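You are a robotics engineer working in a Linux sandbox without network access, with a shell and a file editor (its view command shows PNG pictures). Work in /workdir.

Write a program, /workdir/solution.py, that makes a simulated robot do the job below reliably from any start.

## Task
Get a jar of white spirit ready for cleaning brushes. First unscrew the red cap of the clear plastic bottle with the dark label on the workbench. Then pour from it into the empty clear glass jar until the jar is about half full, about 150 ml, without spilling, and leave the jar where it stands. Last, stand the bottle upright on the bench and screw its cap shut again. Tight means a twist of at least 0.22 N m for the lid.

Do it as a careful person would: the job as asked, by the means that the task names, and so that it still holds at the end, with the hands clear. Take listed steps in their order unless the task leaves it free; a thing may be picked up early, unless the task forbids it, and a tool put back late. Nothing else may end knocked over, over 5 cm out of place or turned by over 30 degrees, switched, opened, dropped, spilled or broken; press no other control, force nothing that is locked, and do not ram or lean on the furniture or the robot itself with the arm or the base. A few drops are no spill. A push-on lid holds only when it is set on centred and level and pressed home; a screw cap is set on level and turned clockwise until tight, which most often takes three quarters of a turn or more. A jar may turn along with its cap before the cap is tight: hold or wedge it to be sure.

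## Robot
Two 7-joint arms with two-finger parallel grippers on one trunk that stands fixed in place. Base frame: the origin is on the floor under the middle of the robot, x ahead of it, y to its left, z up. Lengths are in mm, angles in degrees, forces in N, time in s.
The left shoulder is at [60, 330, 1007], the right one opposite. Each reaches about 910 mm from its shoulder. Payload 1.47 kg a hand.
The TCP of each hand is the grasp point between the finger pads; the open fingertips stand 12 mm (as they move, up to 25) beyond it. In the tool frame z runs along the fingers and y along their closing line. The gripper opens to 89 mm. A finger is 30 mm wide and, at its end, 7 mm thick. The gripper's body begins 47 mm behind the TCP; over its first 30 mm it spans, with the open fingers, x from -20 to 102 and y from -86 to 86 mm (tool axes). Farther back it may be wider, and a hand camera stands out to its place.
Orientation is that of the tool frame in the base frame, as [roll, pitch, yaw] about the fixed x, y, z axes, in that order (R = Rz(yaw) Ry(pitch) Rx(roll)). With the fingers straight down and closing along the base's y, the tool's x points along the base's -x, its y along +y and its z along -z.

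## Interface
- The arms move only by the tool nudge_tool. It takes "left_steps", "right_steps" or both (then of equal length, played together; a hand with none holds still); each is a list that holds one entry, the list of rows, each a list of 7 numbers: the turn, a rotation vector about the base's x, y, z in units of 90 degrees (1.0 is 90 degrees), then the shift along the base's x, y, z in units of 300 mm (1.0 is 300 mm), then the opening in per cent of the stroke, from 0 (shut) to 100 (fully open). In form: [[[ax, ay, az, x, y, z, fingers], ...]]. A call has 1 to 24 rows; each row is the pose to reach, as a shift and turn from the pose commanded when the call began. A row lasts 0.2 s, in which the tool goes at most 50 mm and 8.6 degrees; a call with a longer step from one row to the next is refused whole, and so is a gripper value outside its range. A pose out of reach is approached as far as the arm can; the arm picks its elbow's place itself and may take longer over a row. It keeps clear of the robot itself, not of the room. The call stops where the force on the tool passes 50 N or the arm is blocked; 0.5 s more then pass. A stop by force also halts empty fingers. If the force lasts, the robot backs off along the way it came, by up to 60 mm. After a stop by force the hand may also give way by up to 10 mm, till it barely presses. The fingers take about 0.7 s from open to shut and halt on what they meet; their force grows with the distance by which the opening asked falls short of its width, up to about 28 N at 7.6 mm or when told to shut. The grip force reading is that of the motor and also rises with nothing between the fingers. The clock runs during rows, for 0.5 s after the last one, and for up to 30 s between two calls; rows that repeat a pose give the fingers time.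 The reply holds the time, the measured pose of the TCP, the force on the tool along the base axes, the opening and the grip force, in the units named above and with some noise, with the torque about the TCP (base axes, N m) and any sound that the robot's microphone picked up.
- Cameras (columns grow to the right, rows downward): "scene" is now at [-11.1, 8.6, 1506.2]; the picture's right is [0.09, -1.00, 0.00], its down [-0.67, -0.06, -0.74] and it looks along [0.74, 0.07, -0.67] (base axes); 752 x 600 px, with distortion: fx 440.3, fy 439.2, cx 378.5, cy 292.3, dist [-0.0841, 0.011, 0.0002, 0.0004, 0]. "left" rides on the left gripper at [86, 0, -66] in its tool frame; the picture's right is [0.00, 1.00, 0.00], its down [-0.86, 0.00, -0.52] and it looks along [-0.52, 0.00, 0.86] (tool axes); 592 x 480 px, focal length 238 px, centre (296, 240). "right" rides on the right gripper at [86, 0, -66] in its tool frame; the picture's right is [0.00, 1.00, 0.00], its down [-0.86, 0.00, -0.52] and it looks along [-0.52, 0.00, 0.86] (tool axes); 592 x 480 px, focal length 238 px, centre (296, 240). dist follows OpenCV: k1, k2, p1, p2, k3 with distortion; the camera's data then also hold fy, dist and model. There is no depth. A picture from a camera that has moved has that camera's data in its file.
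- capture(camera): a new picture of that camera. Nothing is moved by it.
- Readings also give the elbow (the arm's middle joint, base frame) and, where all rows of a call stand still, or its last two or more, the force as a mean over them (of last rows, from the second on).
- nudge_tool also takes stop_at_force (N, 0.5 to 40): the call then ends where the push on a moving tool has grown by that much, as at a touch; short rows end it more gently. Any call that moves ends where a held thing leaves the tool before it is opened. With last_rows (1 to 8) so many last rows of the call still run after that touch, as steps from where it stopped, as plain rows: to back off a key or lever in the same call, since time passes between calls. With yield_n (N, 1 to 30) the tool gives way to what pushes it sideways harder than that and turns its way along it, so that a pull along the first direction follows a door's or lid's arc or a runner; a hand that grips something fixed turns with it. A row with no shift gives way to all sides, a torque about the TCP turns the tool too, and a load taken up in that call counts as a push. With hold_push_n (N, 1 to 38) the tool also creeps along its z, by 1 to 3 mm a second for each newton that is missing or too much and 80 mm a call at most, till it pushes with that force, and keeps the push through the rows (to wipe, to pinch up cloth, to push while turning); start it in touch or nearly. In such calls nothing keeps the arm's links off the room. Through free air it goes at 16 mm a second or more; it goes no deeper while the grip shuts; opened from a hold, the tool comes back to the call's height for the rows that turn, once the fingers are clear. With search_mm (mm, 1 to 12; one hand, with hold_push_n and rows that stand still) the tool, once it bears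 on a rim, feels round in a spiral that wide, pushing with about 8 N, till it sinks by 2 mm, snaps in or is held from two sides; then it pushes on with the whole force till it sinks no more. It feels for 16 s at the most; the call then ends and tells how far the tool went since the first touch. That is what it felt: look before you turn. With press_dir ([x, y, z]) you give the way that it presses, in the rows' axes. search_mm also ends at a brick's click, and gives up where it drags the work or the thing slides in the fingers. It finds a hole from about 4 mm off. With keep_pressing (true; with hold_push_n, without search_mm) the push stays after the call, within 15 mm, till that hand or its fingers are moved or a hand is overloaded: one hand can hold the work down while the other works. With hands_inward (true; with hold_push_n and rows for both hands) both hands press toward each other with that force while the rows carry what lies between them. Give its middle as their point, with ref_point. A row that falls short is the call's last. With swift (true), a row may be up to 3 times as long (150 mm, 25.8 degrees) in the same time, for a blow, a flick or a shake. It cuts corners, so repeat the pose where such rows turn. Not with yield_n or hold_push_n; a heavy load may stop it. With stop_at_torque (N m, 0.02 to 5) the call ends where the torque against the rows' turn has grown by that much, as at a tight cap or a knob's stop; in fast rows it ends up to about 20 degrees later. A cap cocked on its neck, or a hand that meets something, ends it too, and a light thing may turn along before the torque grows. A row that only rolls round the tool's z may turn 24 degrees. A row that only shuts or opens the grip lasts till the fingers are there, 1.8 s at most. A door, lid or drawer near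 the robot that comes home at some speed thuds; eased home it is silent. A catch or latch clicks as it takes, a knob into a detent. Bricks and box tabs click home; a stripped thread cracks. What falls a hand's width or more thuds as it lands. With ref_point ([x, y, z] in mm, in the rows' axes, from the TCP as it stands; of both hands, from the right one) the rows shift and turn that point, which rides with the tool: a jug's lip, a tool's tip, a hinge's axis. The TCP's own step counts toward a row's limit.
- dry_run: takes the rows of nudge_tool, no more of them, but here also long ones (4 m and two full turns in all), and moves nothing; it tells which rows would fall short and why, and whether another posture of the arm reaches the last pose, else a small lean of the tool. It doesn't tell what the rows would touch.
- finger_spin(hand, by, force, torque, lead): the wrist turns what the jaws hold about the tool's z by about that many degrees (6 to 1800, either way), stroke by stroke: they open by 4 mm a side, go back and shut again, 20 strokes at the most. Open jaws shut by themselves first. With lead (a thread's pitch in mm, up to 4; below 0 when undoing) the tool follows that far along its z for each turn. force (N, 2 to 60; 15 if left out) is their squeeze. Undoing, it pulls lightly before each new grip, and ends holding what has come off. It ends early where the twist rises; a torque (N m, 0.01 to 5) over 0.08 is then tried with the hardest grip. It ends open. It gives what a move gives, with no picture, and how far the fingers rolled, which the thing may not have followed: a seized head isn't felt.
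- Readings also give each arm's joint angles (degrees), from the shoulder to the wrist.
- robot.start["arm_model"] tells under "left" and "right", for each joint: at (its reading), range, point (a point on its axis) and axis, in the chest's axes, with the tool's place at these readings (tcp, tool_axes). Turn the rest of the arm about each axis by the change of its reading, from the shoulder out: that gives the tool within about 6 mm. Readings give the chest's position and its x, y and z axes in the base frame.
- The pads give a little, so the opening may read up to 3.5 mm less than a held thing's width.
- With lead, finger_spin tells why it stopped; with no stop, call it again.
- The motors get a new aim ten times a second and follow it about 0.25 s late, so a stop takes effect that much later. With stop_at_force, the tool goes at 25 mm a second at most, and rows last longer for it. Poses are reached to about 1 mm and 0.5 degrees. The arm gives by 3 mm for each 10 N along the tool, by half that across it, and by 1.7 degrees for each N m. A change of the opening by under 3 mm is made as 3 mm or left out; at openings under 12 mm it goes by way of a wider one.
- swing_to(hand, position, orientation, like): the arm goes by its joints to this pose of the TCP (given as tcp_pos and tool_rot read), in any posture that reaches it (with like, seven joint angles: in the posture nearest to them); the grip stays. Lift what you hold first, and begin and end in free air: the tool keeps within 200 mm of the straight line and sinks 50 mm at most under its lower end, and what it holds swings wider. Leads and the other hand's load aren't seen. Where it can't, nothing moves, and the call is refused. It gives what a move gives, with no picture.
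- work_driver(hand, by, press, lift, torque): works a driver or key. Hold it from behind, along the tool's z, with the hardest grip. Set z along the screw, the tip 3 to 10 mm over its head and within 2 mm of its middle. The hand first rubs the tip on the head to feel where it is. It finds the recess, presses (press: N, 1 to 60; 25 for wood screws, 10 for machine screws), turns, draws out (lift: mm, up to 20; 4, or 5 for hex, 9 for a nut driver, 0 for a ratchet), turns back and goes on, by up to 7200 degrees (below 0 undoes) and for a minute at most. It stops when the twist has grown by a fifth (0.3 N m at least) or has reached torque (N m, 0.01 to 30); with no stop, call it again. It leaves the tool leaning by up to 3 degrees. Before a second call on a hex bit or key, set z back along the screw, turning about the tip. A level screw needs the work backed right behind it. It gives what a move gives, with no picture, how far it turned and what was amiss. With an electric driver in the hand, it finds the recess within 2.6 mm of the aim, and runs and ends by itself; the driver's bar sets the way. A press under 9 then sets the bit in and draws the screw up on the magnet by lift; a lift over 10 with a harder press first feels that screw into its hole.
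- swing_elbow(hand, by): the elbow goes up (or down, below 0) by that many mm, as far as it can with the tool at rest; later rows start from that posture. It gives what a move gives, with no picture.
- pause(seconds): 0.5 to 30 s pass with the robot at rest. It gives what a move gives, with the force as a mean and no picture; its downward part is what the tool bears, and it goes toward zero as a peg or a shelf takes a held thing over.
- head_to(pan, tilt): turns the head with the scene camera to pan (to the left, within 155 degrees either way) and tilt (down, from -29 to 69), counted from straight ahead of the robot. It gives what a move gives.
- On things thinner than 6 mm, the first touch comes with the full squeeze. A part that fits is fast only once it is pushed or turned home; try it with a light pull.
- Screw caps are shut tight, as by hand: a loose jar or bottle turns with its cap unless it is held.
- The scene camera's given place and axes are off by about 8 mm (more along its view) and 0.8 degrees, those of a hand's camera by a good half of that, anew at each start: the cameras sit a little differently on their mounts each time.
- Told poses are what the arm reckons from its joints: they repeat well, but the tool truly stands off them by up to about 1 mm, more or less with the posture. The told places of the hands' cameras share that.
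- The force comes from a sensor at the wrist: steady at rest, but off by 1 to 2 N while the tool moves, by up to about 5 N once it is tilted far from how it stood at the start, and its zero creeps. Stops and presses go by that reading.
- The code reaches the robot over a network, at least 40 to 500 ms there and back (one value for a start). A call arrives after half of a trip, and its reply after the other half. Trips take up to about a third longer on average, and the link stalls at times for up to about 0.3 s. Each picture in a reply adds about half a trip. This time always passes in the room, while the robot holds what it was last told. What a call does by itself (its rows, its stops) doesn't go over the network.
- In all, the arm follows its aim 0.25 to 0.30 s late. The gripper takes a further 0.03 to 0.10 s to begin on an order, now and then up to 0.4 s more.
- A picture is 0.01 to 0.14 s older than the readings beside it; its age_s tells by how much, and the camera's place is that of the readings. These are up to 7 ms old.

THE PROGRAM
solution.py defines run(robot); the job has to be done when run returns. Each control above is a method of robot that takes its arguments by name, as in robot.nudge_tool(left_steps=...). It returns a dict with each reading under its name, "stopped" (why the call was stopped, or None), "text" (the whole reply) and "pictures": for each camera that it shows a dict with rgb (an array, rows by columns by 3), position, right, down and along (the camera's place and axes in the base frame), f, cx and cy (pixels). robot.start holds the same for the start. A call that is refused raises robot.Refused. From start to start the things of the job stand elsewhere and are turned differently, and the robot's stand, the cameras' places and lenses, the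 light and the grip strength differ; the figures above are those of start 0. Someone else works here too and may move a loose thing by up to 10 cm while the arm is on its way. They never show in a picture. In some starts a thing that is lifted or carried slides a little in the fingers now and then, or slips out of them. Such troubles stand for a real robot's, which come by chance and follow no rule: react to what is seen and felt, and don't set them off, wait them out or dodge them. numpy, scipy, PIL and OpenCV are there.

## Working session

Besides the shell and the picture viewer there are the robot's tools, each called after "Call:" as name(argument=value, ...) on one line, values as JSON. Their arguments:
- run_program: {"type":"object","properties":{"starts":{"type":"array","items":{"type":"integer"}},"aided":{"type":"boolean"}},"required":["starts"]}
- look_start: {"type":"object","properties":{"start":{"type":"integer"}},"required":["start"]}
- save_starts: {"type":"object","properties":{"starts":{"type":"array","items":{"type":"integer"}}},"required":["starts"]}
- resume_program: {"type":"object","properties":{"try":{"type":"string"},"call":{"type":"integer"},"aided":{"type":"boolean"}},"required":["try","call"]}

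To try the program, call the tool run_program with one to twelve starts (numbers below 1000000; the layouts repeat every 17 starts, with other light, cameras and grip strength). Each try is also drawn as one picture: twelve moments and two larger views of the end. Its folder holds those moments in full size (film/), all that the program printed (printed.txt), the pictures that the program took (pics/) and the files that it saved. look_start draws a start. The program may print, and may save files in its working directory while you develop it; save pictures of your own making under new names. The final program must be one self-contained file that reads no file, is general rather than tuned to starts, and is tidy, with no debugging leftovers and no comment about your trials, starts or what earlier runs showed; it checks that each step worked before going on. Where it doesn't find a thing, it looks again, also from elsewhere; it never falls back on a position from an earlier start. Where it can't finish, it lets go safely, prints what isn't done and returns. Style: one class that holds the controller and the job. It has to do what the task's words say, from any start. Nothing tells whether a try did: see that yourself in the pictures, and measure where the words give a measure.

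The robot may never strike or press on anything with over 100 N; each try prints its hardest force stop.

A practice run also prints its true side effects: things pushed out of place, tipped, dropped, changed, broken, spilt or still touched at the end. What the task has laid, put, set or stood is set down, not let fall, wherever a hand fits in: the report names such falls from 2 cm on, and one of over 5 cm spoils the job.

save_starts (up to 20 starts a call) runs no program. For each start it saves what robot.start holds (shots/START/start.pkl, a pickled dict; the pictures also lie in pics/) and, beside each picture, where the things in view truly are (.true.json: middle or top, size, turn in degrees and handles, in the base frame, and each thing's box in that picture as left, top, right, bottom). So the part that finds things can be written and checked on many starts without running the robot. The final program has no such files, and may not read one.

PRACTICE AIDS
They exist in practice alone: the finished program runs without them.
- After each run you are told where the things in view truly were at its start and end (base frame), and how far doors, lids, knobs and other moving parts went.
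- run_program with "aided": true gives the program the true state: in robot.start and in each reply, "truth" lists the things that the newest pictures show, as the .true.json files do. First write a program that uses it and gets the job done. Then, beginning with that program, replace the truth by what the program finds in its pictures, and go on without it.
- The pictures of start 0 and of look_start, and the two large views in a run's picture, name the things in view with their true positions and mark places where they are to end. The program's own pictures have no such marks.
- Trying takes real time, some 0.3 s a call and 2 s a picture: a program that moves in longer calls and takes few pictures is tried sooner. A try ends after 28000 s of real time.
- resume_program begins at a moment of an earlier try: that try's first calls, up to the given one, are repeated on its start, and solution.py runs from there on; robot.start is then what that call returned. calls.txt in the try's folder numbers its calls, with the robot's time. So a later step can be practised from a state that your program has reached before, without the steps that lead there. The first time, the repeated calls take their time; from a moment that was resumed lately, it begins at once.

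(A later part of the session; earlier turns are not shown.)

View /tmp/m0.png

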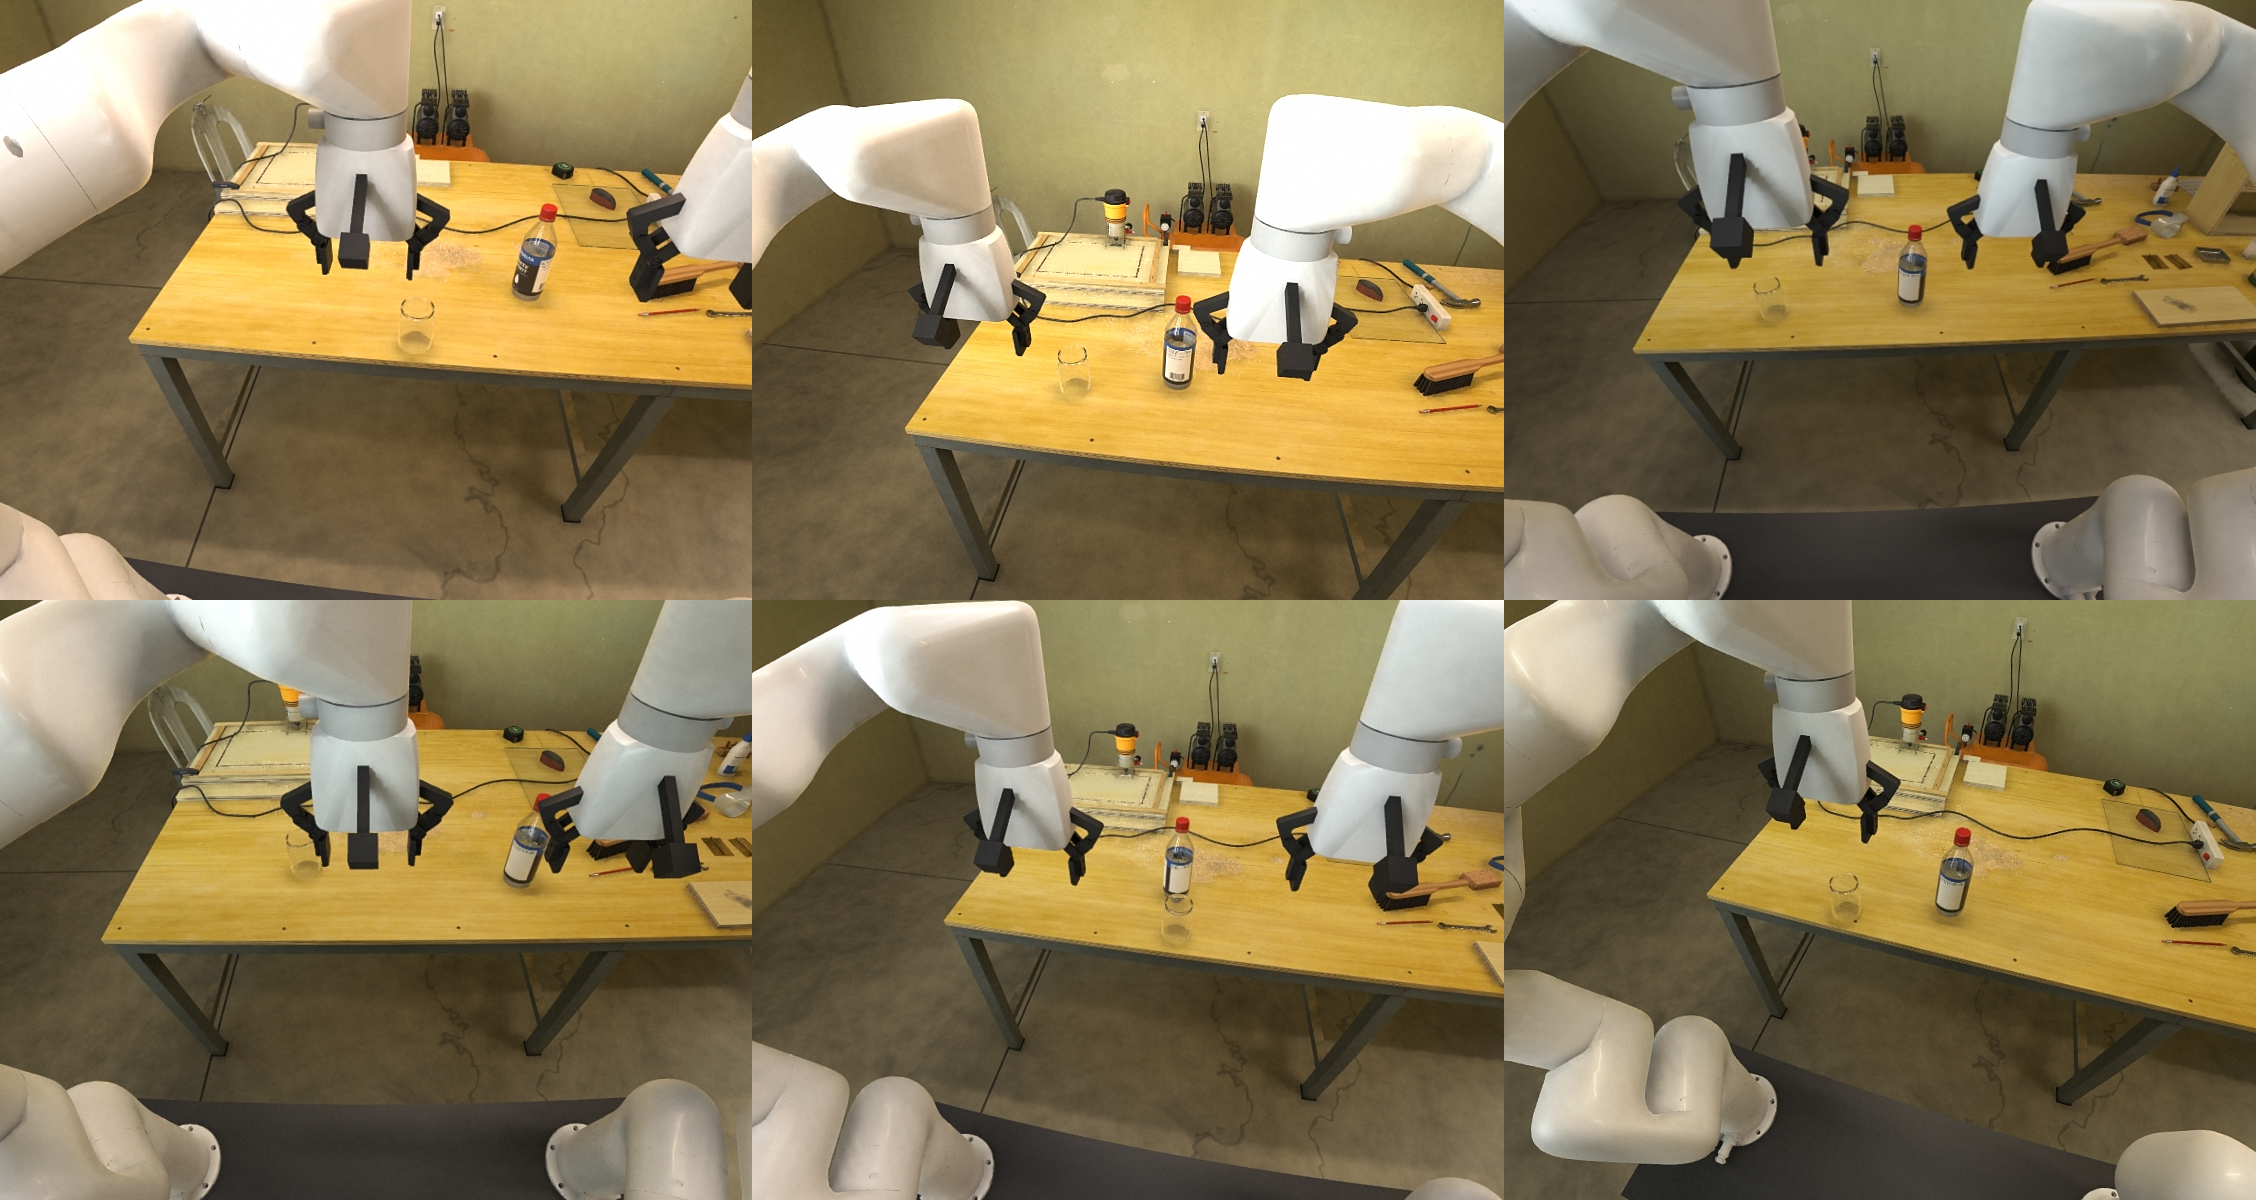

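View /tmp/m1.png

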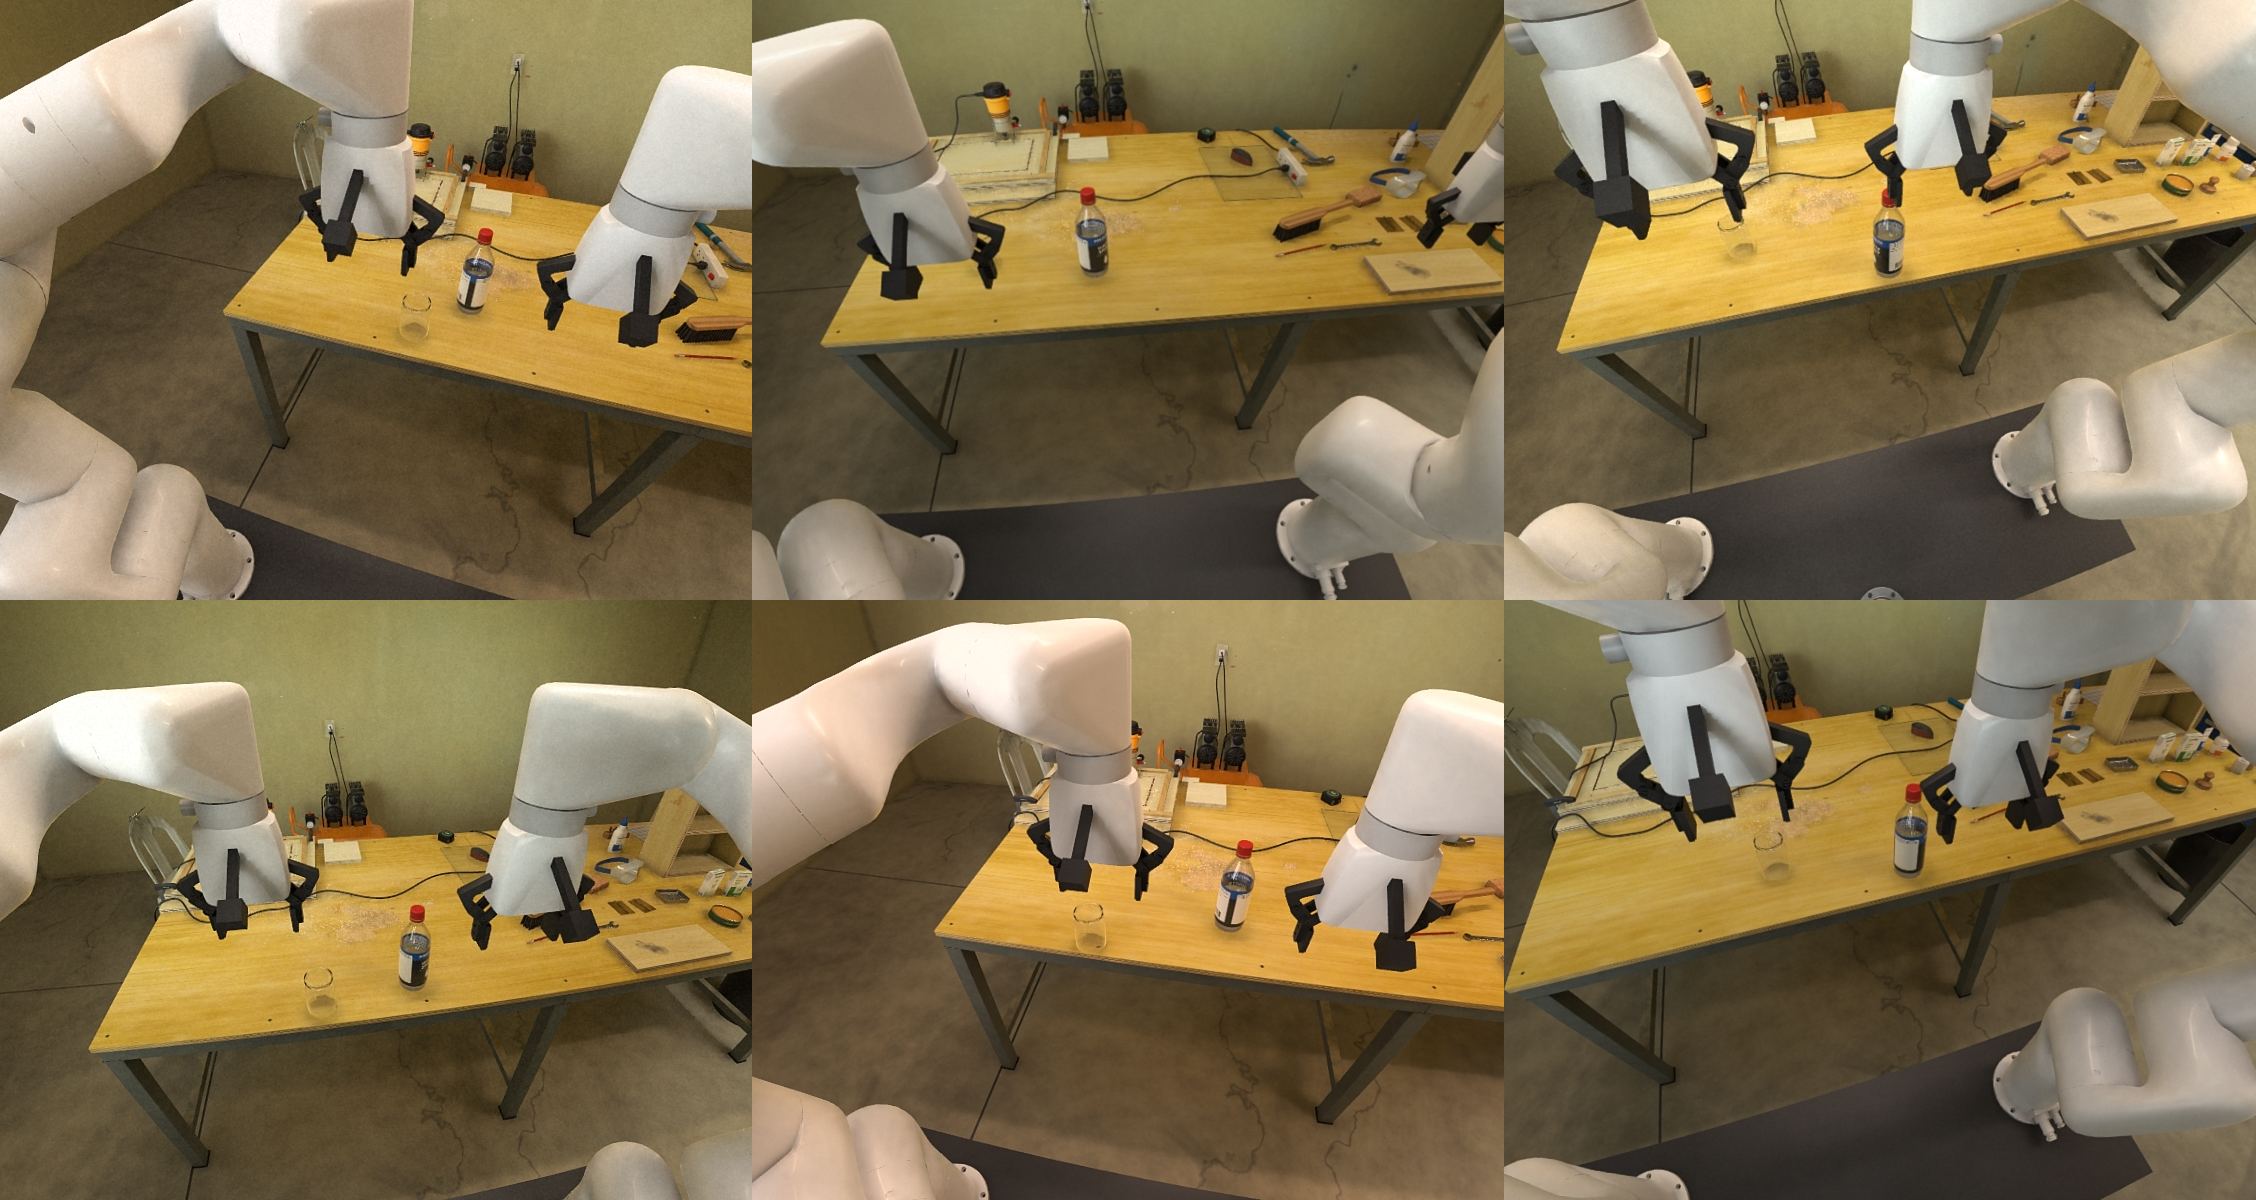

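View /tmp/m2.png

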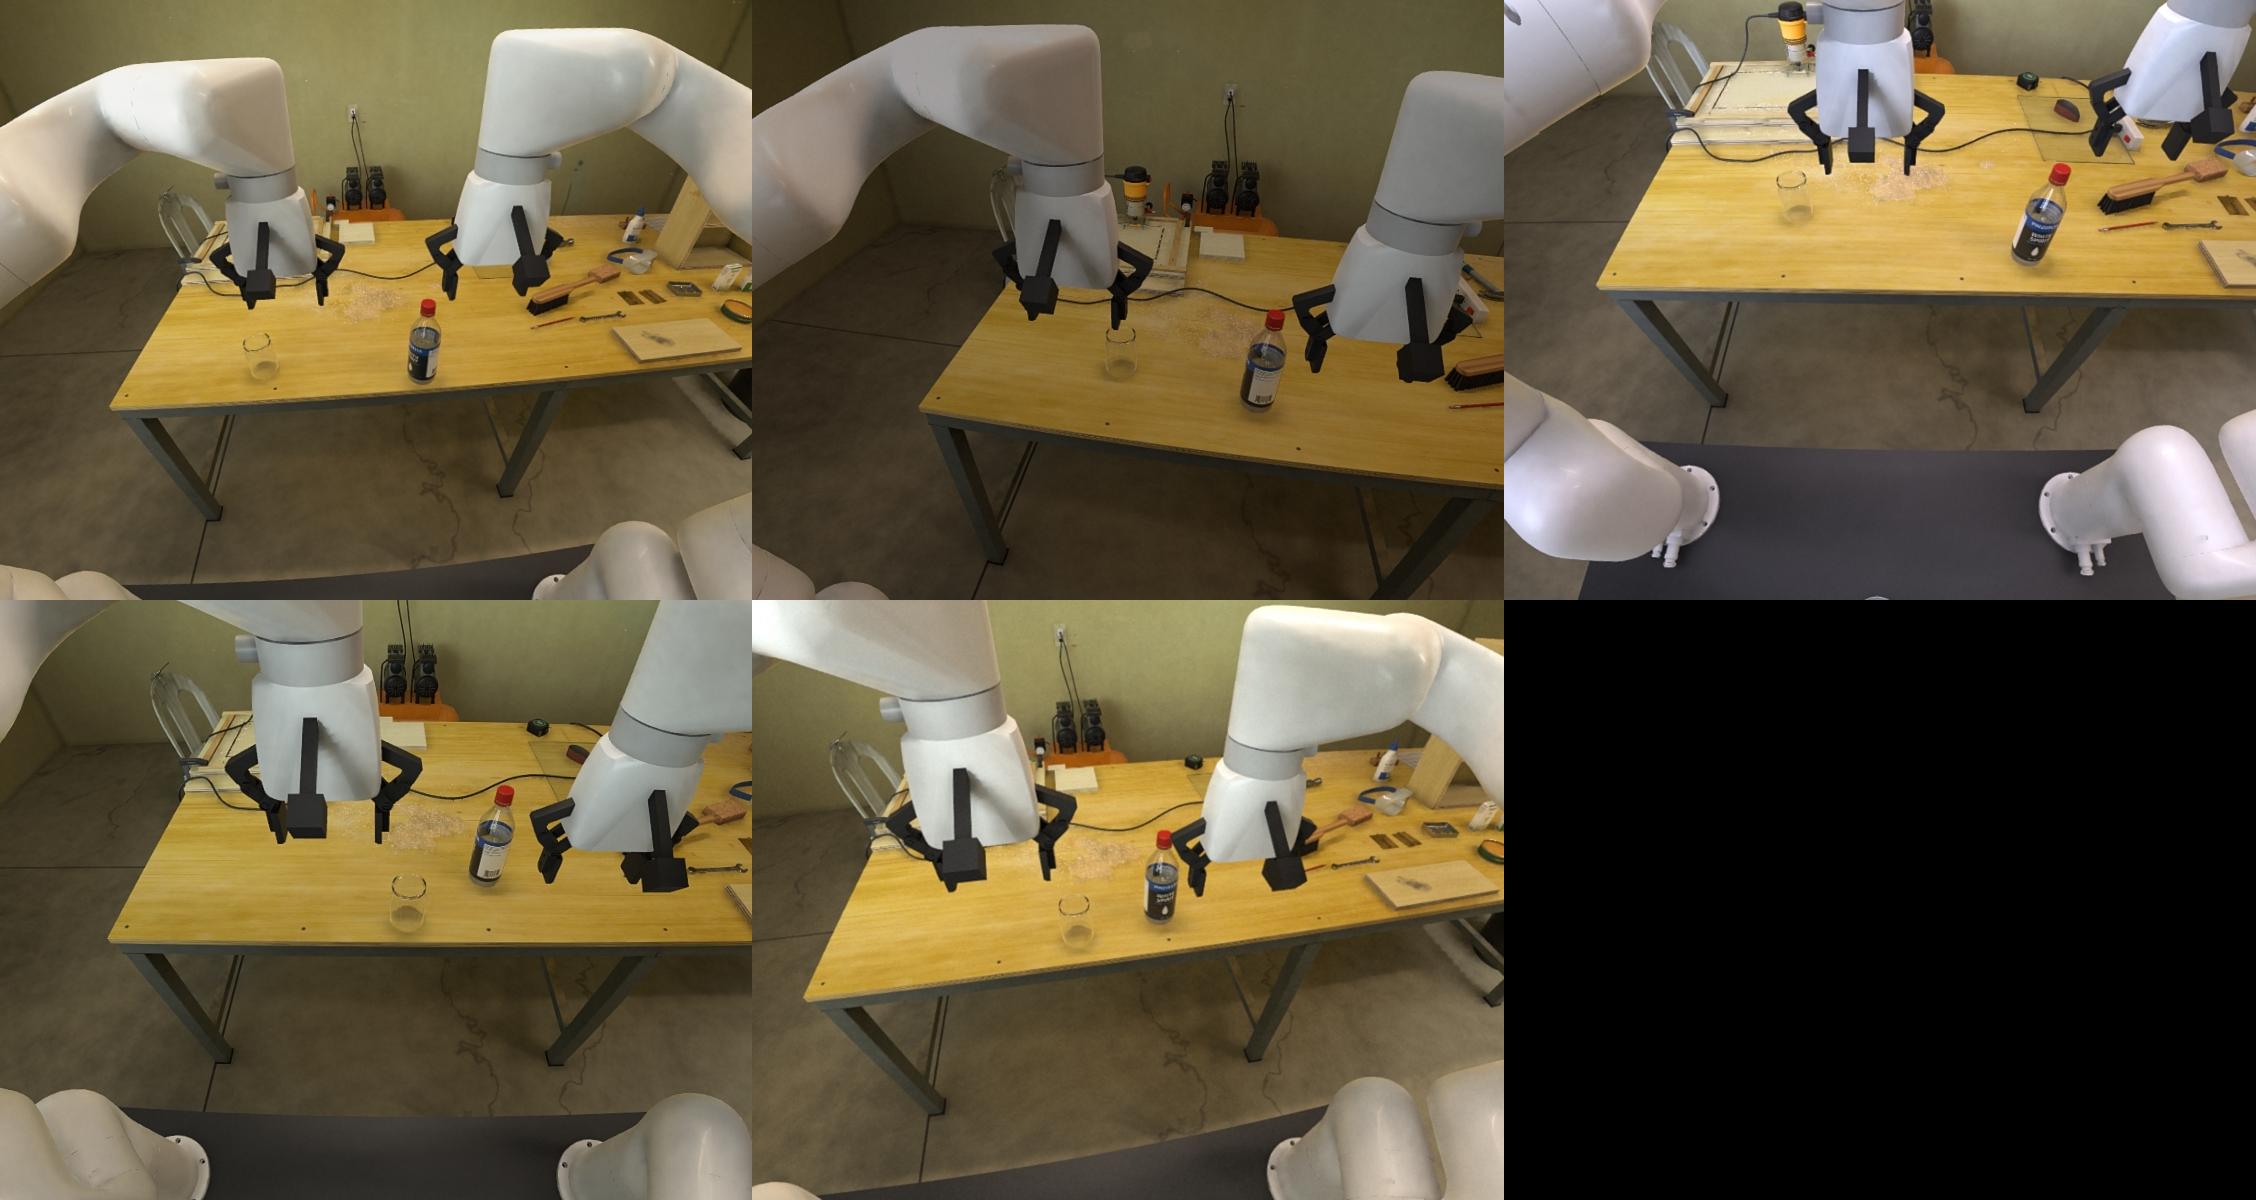

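```bash
cd /workdir; cat > solution.py <<'EOF'
import numpy as np, time, sys
def show(tag, r):
    print('=====', tag)
    for k, v in r.items():
        if k == 'pictures':
            print('pictures', list(v))
        elif k == 'text':
            print('TEXT', v)
        elif k not in ('arm_model',) and not k.startswith(('left_', 'right_')):
            print(k, v)
def run(robot):
    print([a for a in dir(robot) if not a.startswith('_')])
    show('start', robot.start)
    t=time.time()
    show('nudge', robot.nudge_tool(right_steps=[[[0,0,0,0,-0.1*i,0,100] for i in range(1,4)]])); print(time.time()-t)
    show('dry', robot.dry_run(right_steps=[[[0,0,0,1,0,0,100],[0,0,0,2,0,0,100]]])); print(time.time()-t)
    show('capture', robot.capture(camera='scene')); print(time.time()-t)
    show('pause', robot.pause(seconds=1)); print(time.time()-t)
    for i in range(8):
        r=robot.pause(seconds=1); print(r['time'], r['right_contact_force'], r['right_ft_torque'], r['left_contact_force'])
    for i in range(8):
        r=robot.pause(seconds=20); print(r['time'], r['right_contact_force'], r['right_ft_torque'], r['left_contact_force'])
    show('head', robot.head_to(pan=0, tilt=45)); print(time.time()-t)
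    show('swing', robot.swing_to(hand='right', position=[500,-330,1100], orientation=[0,-90,180])); print(time.time()-t)
    show('capture', robot.capture(camera='right')); print(time.time()-t)
    show('capture', robot.capture(camera='scene')); print(time.time()-t)
EOF
python3 -c "
import pickle,numpy as np
for i in range(17):
    d=pickle.load(open(f'shots/{i}/start.pkl','rb'))
    print(i,d['left_tcp_pos'],d['left_joint angles'],d['right_tcp_pos'],d['right_joint angles'],d['chest position'],d['head pan, tilt'],d['pictures']['scene']['position'],d['pictures']['scene']['f'],d['pictures']['left']['f'])
"
```

```text
0 [385.9, 66.2, 1197.4] [36.3, -6.1, 2.3, 85.3, 0.3, 100.8, -141.3] [306.3, -243.2, 1255.9] [67.6, -34.0, -23.7, 93.2, -14.7, 117.7, -139.4] [0.2, -0.0, 1007.0] [5.4, 42.1] [ -11.1    8.6 1506.2] 440.3 237.9
1 [390.5, 249.0, 1194.7] [82.2, -34.6, -41.1, 98.6, -23.0, 107.4, -140.7] [380.1, -92.9, 1202.6] [38.9, -9.7, -2.0, 88.1, -0.3, 101.6, -143.2] [0.0, -0.1, 1007.0] [7.9, 31.8] [  -4.4   13.5 1523.2] 414.3 237.9
2 [301.4, 108.9, 1260.5] [41.1, -16.8, 1.0, 83.9, 0.2, 112.8, -137.9] [349.0, -177.0, 1209.6] [65.9, -25.7, -24.7, 97.9, -10.9, 105.4, -139.7] [-0.1, 0.1, 1006.9] [-1.8, 44.1] [ -12.5   -2.8 1503.1] 347.9 237.9
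3 [320.1, 13.3, 1200.3] [45.8, -7.7, 4.2, 86.5, 0.6, 101.2, -130.0] [306.8, -242.8, 1201.6] [67.1, -40.6, -23.8, 107.3, -16.2, 110.1, -137.1] [0.0, -0.1, 1007.0] [-0.2, 47.8] [-1.6000e+01 -2.0000e-01  1.4974e+03] 395.8 237.9
4 [340.2, 193.0, 1214.1] [70.0, -29.4, -26.7, 98.6, -13.4, 107.6, -137.8] [353.1, -167.6, 1232.8] [73.5, -22.8, -29.6, 90.4, -11.8, 109.3, -138.1] [0.1, -0.1, 1006.9] [10.1, 41.6] [ -11.6   16.  1507. ] 371.9 237.9
5 [331.9, 207.8, 1227.7] [60.7, -28.8, -21.6, 97.0, -10.8, 109.7, -142.1] [398.7, -543.5, 1169.3] [-26.9, -11.8, -4.5, 95.9, -0.9, 95.8, 148.6] [0.1, -0.1, 1007.1] [17.6, 47.0] [ -19.2   26.3 1498.7] 365.9 237.9
6 [361.5, 150.8, 1228.5] [71.0, -19.3, -28.6, 89.2, -9.6, 107.8, -139.1] [368.3, -133.3, 1184.0] [61.3, -19.0, -21.5, 98.5, -7.0, 99.2, -140.3] [-0.0, -0.0, 1007.0] [16.7, 41.5] [ -14.1   26.5 1507.1] 385.3 237.9
7 [340.7, 192.7, 1156.6] [50.3, -30.5, -15.8, 112.4, -8.0, 97.1, -144.5] [386.7, -561.9, 1133.8] [-47.3, -13.9, 10.0, 103.8, 2.4, 89.9, 142.4] [0.1, 0.0, 1007.1] [-5.1, 47.3] [ -15.9   -7.7 1498. ] 376.2 237.9
8 [304.3, 99.6, 1257.3] [38.4, -15.6, 3.5, 83.5, 1.1, 112.2, -137.8] [346.9, -181.1, 1206.5] [66.3, -26.9, -24.9, 99.1, -11.4, 105.3, -139.3] [-0.1, 0.0, 1007.1] [-14.0, 51.0] [ -21.8  -20.  1492.6] 348.0 237.9
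9 [381.4, 88.5, 1228.5] [33.9, -6.5, 2.6, 80.0, 0.3, 106.4, -143.4] [310.4, -239.4, 1227.8] [68.1, -36.9, -24.2, 100.2, -15.5, 113.4, -137.9] [-0.0, -0.1, 1007.1] [-9.4, 33.8] [  -5.9  -15.9 1519.9] 362.1 237.9
10 [369.5, 127.9, 1193.0] [45.1, -16.3, -9.2, 95.9, -2.6, 100.1, -144.3] [351.5, -173.4, 1155.8] [63.9, -29.0, -24.1, 109.9, -11.5, 97.0, -138.7] [0.3, -0.0, 1007.1] [11.0, 40.6] [ -11.2   17.7 1508.7] 396.3 237.9
11 [319.5, 23.5, 1248.0] [29.4, -4.6, 18.4, 74.0, 1.7, 110.1, -131.6] [296.3, -256.2, 1186.7] [65.6, -44.7, -22.9, 112.0, -16.9, 109.6, -137.0] [0.0, 0.2, 1006.8] [-17.6, 49.5] [ -21.7  -25.4 1494.9] 385.5 237.9
12 [380.4, 92.4, 1221.8] [32.8, -7.9, 3.2, 82.7, 0.4, 105.0, -143.9] [349.2, -177.8, 1241.7] [74.9, -23.9, -30.2, 89.1, -12.8, 111.4, -137.8] [-0.0, -0.1, 1007.1] [-5.0, 37.4] [  -7.3   -8.3 1513.9] 347.7 237.9
13 [362.2, 147.4, 1236.7] [68.6, -17.5, -27.2, 86.7, -8.3, 108.8, -140.3] [354.3, -167.2, 1213.2] [65.7, -23.3, -24.8, 95.6, -9.9, 105.5, -140.0] [0.2, -0.1, 1007.0] [10.3, 34.4] [  -0.    18.4 1514.3] 439.3 237.9
14 [391.4, 19.4, 1179.8] [29.4, -0.4, 13.6, 82.1, 0.1, 98.3, -136.9] [404.8, -311.5, 1206.0] [97.1, -47.3, -45.2, 93.0, -36.6, 118.8, -136.8] [0.0, -0.0, 1007.1] [0.6, 53.1] [-2.1700e+01  9.0000e-01  1.4897e+03] 404.0 237.9
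15 [315.6, 55.2, 1227.5] [42.5, -11.8, 3.7, 85.6, 0.8, 106.1, -133.7] [317.8, -229.2, 1169.2] [67.6, -41.0, -25.2, 113.2, -16.7, 104.3, -136.1] [0.1, 0.1, 1007.0] [0.5, 48.0] [-1.610e+01  7.000e-01  1.497e+03] 413.2 237.9
16 [316.0, 52.9, 1242.5] [39.9, -9.8, 6.1, 80.8, 1.1, 109.0, -133.8] [325.9, -217.2, 1182.1] [68.6, -37.3, -25.7, 109.0, -15.8, 105.0, -136.5] [0.0, 0.1, 1007.0] [-10.1, 42.2] [ -12.2  -16.  1506. ] 395.4 237.9
```

Call:
run_program(starts=[0], aided=true)

```text
start 0: the program ran to its end; ended at 192 s after 24 calls; force stops 0; side effects: none; picture: runs/002_start0/film.png
truly, at the start (base frame, mm): white spirit bottle middle [841.0, -271.0, 901.0], turned -157.0 degrees; brush jar middle [646.0, 0.0, 834.0], turned -163.0 degrees
truly, at the end (base frame, mm): white spirit bottle middle [841.0, -271.0, 901.0], turned -157.0 degrees; brush jar middle [646.0, 0.0, 834.0], turned -163.0 degrees; lid middle [841.0, -271.0, 1015.0], turned -157.0 degrees
 108.0], 'yaw': -163.0, 'tilt': 0, 'foot_top_z': [780.0, 888.0]}]
pictures []
262.3723292350769
===== swing
stopped None
TEXT time: 191.0
left_tcp_pos: [385.9, 66.3, 1197.5]
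left_tool_rot: [-180.0, 0.0, 180.0]
left_contact_force: [-0.3, 0.2, -0.2]
left_ft_torque: [-0.03, -0.03, 0.0]
left_grip_width: 88.8
left_finger_force: 0.1
left_joint angles: [36.4, -6.1, 2.3, 85.3, 0.3, 100.8, -141.3]
left_elbow: [76.0, 316.0, 1303.9]
right_tcp_pos: [499.7, -330.3, 1099.7]
right_tool_rot: [37.9, -89.7, 141.9]
right_contact_force: [-0.4, -0.2, 0.3]
right_ft_torque: [0.0, 0.05, 0.04]
right_grip_width: 88.8
right_finger_force: 0.1
right_joint angles: [-48.2, -59.6, 51.0, 160.1, 159.8, 35.9, -120.4]
right_elbow: [-66.9, -127.1, 1183.9]
chest position: [0.2, -0.0, 1007.0]
chest axes: [[1.0, 0.0, 0.0], [0.0, 1.0, 0.0], [0.0, 0.0, 1.0]]
head pan, tilt: [0.1, 44.9]
time 191.0
chest position [0.2, -0.0, 1007.0]
chest axes [[1.0, 0.0, 0.0], [0.0, 1.0, 0.0], [0.0, 0.0, 1.0]]
head pan, tilt [0.1, 44.9]
truth [{'name': 'white spirit bottle', 'centre': [841.0, -271.0, 901.0], 'size': [76.0, 76.0, 243.0], 'yaw': -157.0, 'tilt': 0, 'foot_top_z': [780.0, 1023.0]}, {'name': 'brush jar', 'centre': [646.0, 0.0, 834.0], 'size': [74.0, 74.0, 108.0], 'yaw': -163.0, 'tilt': 0, 'foot_top_z': [780.0, 888.0]}, {'name': 'lid', 'centre': [841.0, -271.0, 1015.0], 'size': [35.0, 35.0, 22.0], 'yaw': -157.0, 'tilt': 0, 'foot_top_z': [1004.0, 1026.0]}]
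pictures []
271.9224946498871
===== capture
stopped None
TEXT taken
taken 
truth [{'name': 'white spirit bottle', 'centre': [841.0, -271.0, 901.0], 'size': [76.0, 76.0, 243.0], 'yaw': -157.0, 'tilt': 0, 'foot_top_z': [780.0, 1023.0]}, {'name': 'brush jar', 'centre': [646.0, 0.0, 834.0], 'size': [74.0, 74.0, 108.0], 'yaw': -163.0, 'tilt': 0, 'foot_top_z': [780.0, 888.0]}, {'name': 'lid', 'centre': [841.0, -271.0, 1015.0], 'size': [35.0, 35.0, 22.0], 'yaw': -157.0, 'tilt': 0, 'foot_top_z': [1004.0, 1026.0]}]
pictures ['right']
273.66333413124084
===== capture
stopped None
TEXT taken
taken 
truth [{'name': 'white spirit bottle', 'centre': [841.0, -271.0, 901.0], 'size': [76.0, 76.0, 243.0], 'yaw': -157.0, 'tilt': 0, 'foot_top_z': [780.0, 1023.0]}, {'name': 'brush jar', 'centre': [646.0, 0.0, 834.0], 'size': [74.0, 74.0, 108.0], 'yaw': -163.0, 'tilt': 0, 'foot_top_z': [780.0, 888.0]}, {'name': 'lid', 'centre': [841.0, -271.0, 1015.0], 'size': [35.0, 35.0, 22.0], 'yaw': -157.0, 'tilt': 0, 'foot_top_z': [1004.0, 1026.0]}]
pictures ['scene']
276.36300563812256
```

```bash
cd /workdir; ls -R runs/002_start0; cut -c1-400 runs/002_start0/printed.txt | grep -v -e '^truth' -e '^left_' -e '^chest' -e '^head'| head -120; cat runs/002_start0/calls.txt | cut -c1-200
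```

```text
runs/002_start0:
calls.txt
film
film.png
pics
printed.txt
solution.py

runs/002_start0/film:
00_0s.png
01_2s.png
02_13s.png
03_18s.png
04_39s.png
05_60s.png
06_102s.png
07_122s.png
08_143s.png
09_164s.png
10_192s.png
11_192s.png

runs/002_start0/pics:
000_left.json
000_left.png
000_right.json
000_right.png
000_scene.json
000_scene.png
003_scene.json
003_scene.png
034_right.json
034_right.png
035_scene.json
035_scene.png
['Refused', 'start']
===== start
stopped None
TEXT time: 0.0
right_tcp_pos: [306.3, -243.2, 1255.9]
right_tool_rot: [180.0, 0.0, 180.0]
right_contact_force: [0.0, 0.0, 0.0]
right_ft_torque: [0.0, 0.0, 0.0]
right_grip_width: 88.8
right_finger_force: 0.0
right_joint angles: [67.6, -34.0, -23.7, 93.2, -14.7, 117.7, -139.4]
right_elbow: [32.0, -452.9, 1277.0]
time 0.0
pictures ['scene', 'right', 'left']
===== nudge
stopped None
TEXT time: 1.3
right_tcp_pos: [306.8, -333.0, 1255.2]
right_tool_rot: [179.8, 0.0, -179.9]
right_contact_force: [0.0, -0.4, 0.0]
right_ft_torque: [0.06, 0.01, 0.0]
right_grip_width: 88.8
right_finger_force: 0.1
right_joint angles: [65.2, -41.4, -27.4, 93.9, -21.0, 122.2, -147.8]
right_elbow: [15.0, -483.9, 1257.9]
right joints allow a turn about the tool's z of: [360.0, -80.0]
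time 1.3
right joints allow a turn about the tool's z of [360.0, -80.0]
pictures []
2.652759552001953
===== dry
stopped None
TEXT right hand would fall short: row 1, 2 (row 1: joint 7 at its end (1 is at the shoulder); short by 51.0 mm and 0.0 degrees; no clear posture reaches the last pose from here)
right hand would fall short row 1, 2 (row 1: joint 7 at its end (1 is at the shoulder); short by 51.0 mm and 0.0 degrees; no clear posture reaches the last pose from here)
pictures []
3.9765055179595947
===== capture
stopped None
TEXT taken
taken 
pictures ['scene']
6.101828098297119
===== pause
stopped None
TEXT time: 3.9
right_tcp_pos: [306.6, -333.3, 1255.5]
right_tool_rot: [180.0, 0.0, -180.0]
right_contact_force: [-0.1, 0.1, 0.1]
right_mean force: [-0.03, -0.01, 0.05]
right_ft_torque: [-0.01, -0.01, 0.0]
right_grip_width: 88.8
right_finger_force: 0.1
right_joint angles: [65.2, -41.3, -27.4, 93.8, -21.1, 122.3, -147.8]
right_elbow: [15.0, -483.9, 1257.9]
time 3.9
pictures []
8.880374431610107
5.7 [-0.1, 0.0, -0.1] [0.0, -0.02, 0.0] [-0.1, 0.1, -0.3]
7.5 [0.0, 0.0, 0.0] [0.0, 0.01, 0.0] [-0.3, 0.2, -0.2]
9.3 [-0.2, 0.0, 0.3] [0.0, -0.02, 0.0] [-0.1, -0.2, 0.1]
11.1 [0.0, 0.0, -0.2] [0.0, 0.0, 0.0] [0.0, 0.0, -0.2]
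13.0 [0.0, 0.0, 0.2] [0.0, 0.0, 0.0] [-0.1, 0.1, -0.2]
14.8 [0.1, 0.1, 0.0] [-0.02, 0.02, 0.0] [-0.2, 0.2, -0.2]
16.6 [0.1, -0.1, 0.1] [0.01, 0.01, 0.0] [-0.1, 0.2, -0.1]
18.4 [0.0, 0.0, 0.2] [0.0, 0.0, 0.0] [0.0, -0.1, -0.1]
39.2 [0.2, -0.2, 0.1] [0.03, 0.04, 0.0] [0.1, -0.1, -0.2]
60.0 [0.1, -0.1, 0.2] [0.01, 0.02, 0.01] [0.0, 0.1, -0.2]
80.8 [-0.1, 0.0, 0.3] [-0.01, -0.01, 0.0] [-0.1, 0.0, -0.1]
101.6 [0.0, 0.2, 0.6] [-0.05, 0.0, 0.01] [0.0, 0.2, -0.1]
122.5 [0.1, -0.1, 0.4] [0.01, 0.01, 0.01] [0.0, 0.0, -0.2]
143.3 [-0.2, 0.0, 0.4] [0.0, -0.03, 0.01] [0.0, 0.2, 0.1]
164.1 [-0.2, 0.2, 0.4] [-0.03, -0.02, 0.01] [0.0, 0.2, 0.0]
184.8 [-0.2, 0.0, 0.4] [0.0, -0.02, 0.01] [-0.2, 0.4, 0.0]
===== head
stopped None
TEXT time: 186.2
right_tcp_pos: [306.6, -333.3, 1255.5]
right_tool_rot: [180.0, 0.0, -180.0]
right_contact_force: [-0.1, 0.0, 0.4]
right_ft_torque: [0.0, -0.02, 0.01]
right_grip_width: 88.8
right_finger_force: 0.0
right_joint angles: [65.2, -41.3, -27.4, 93.8, -21.1, 122.3, -147.8]
right_elbow: [15.0, -483.9, 1257.9]
time 186.2
pictures []
262.3723292350769
===== swing
stopped None
TEXT time: 191.0
right_tcp_pos: [499.7, -330.3, 1099.7]
right_tool_rot: [37.9, -89.7, 141.9]
right_contact_force: [-0.4, -0.2, 0.3]
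right_ft_torque: [0.0, 0.05, 0.04]
right_grip_width: 88.8
right_finger_force: 0.1
right_joint angles: [-48.2, -59.6, 51.0, 160.1, 159.8, 35.9, -120.4]
right_elbow: [-66.9, -127.1, 1183.9]
time 191.0
pictures []
271.9224946498871
===== capture
stopped None
TEXT taken
taken 
pictures ['right']
273.66333413124084
===== capture
stopped None
TEXT taken
taken 
pictures ['scene']
276.36300563812256
1 1.3 s nudge_tool
2 1.6 s dry_run
3 1.9 s capture
4 3.9 s pause
5 5.7 s pause
6 7.5 s pause
7 9.3 s pause
8 11.1 s pause
9 13.0 s pause
10 14.8 s pause
11 16.6 s pause
12 18.4 s pause
13 39.2 s pause
14 60.0 s pause
15 80.8 s pause
16 101.6 s pause
17 122.5 s pause
18 143.3 s pause
19 164.1 s pause
20 184.8 s pause
21 186.2 s head_to
22 191.0 s swing_to
23 191.3 s capture
24 191.7 s capture
```

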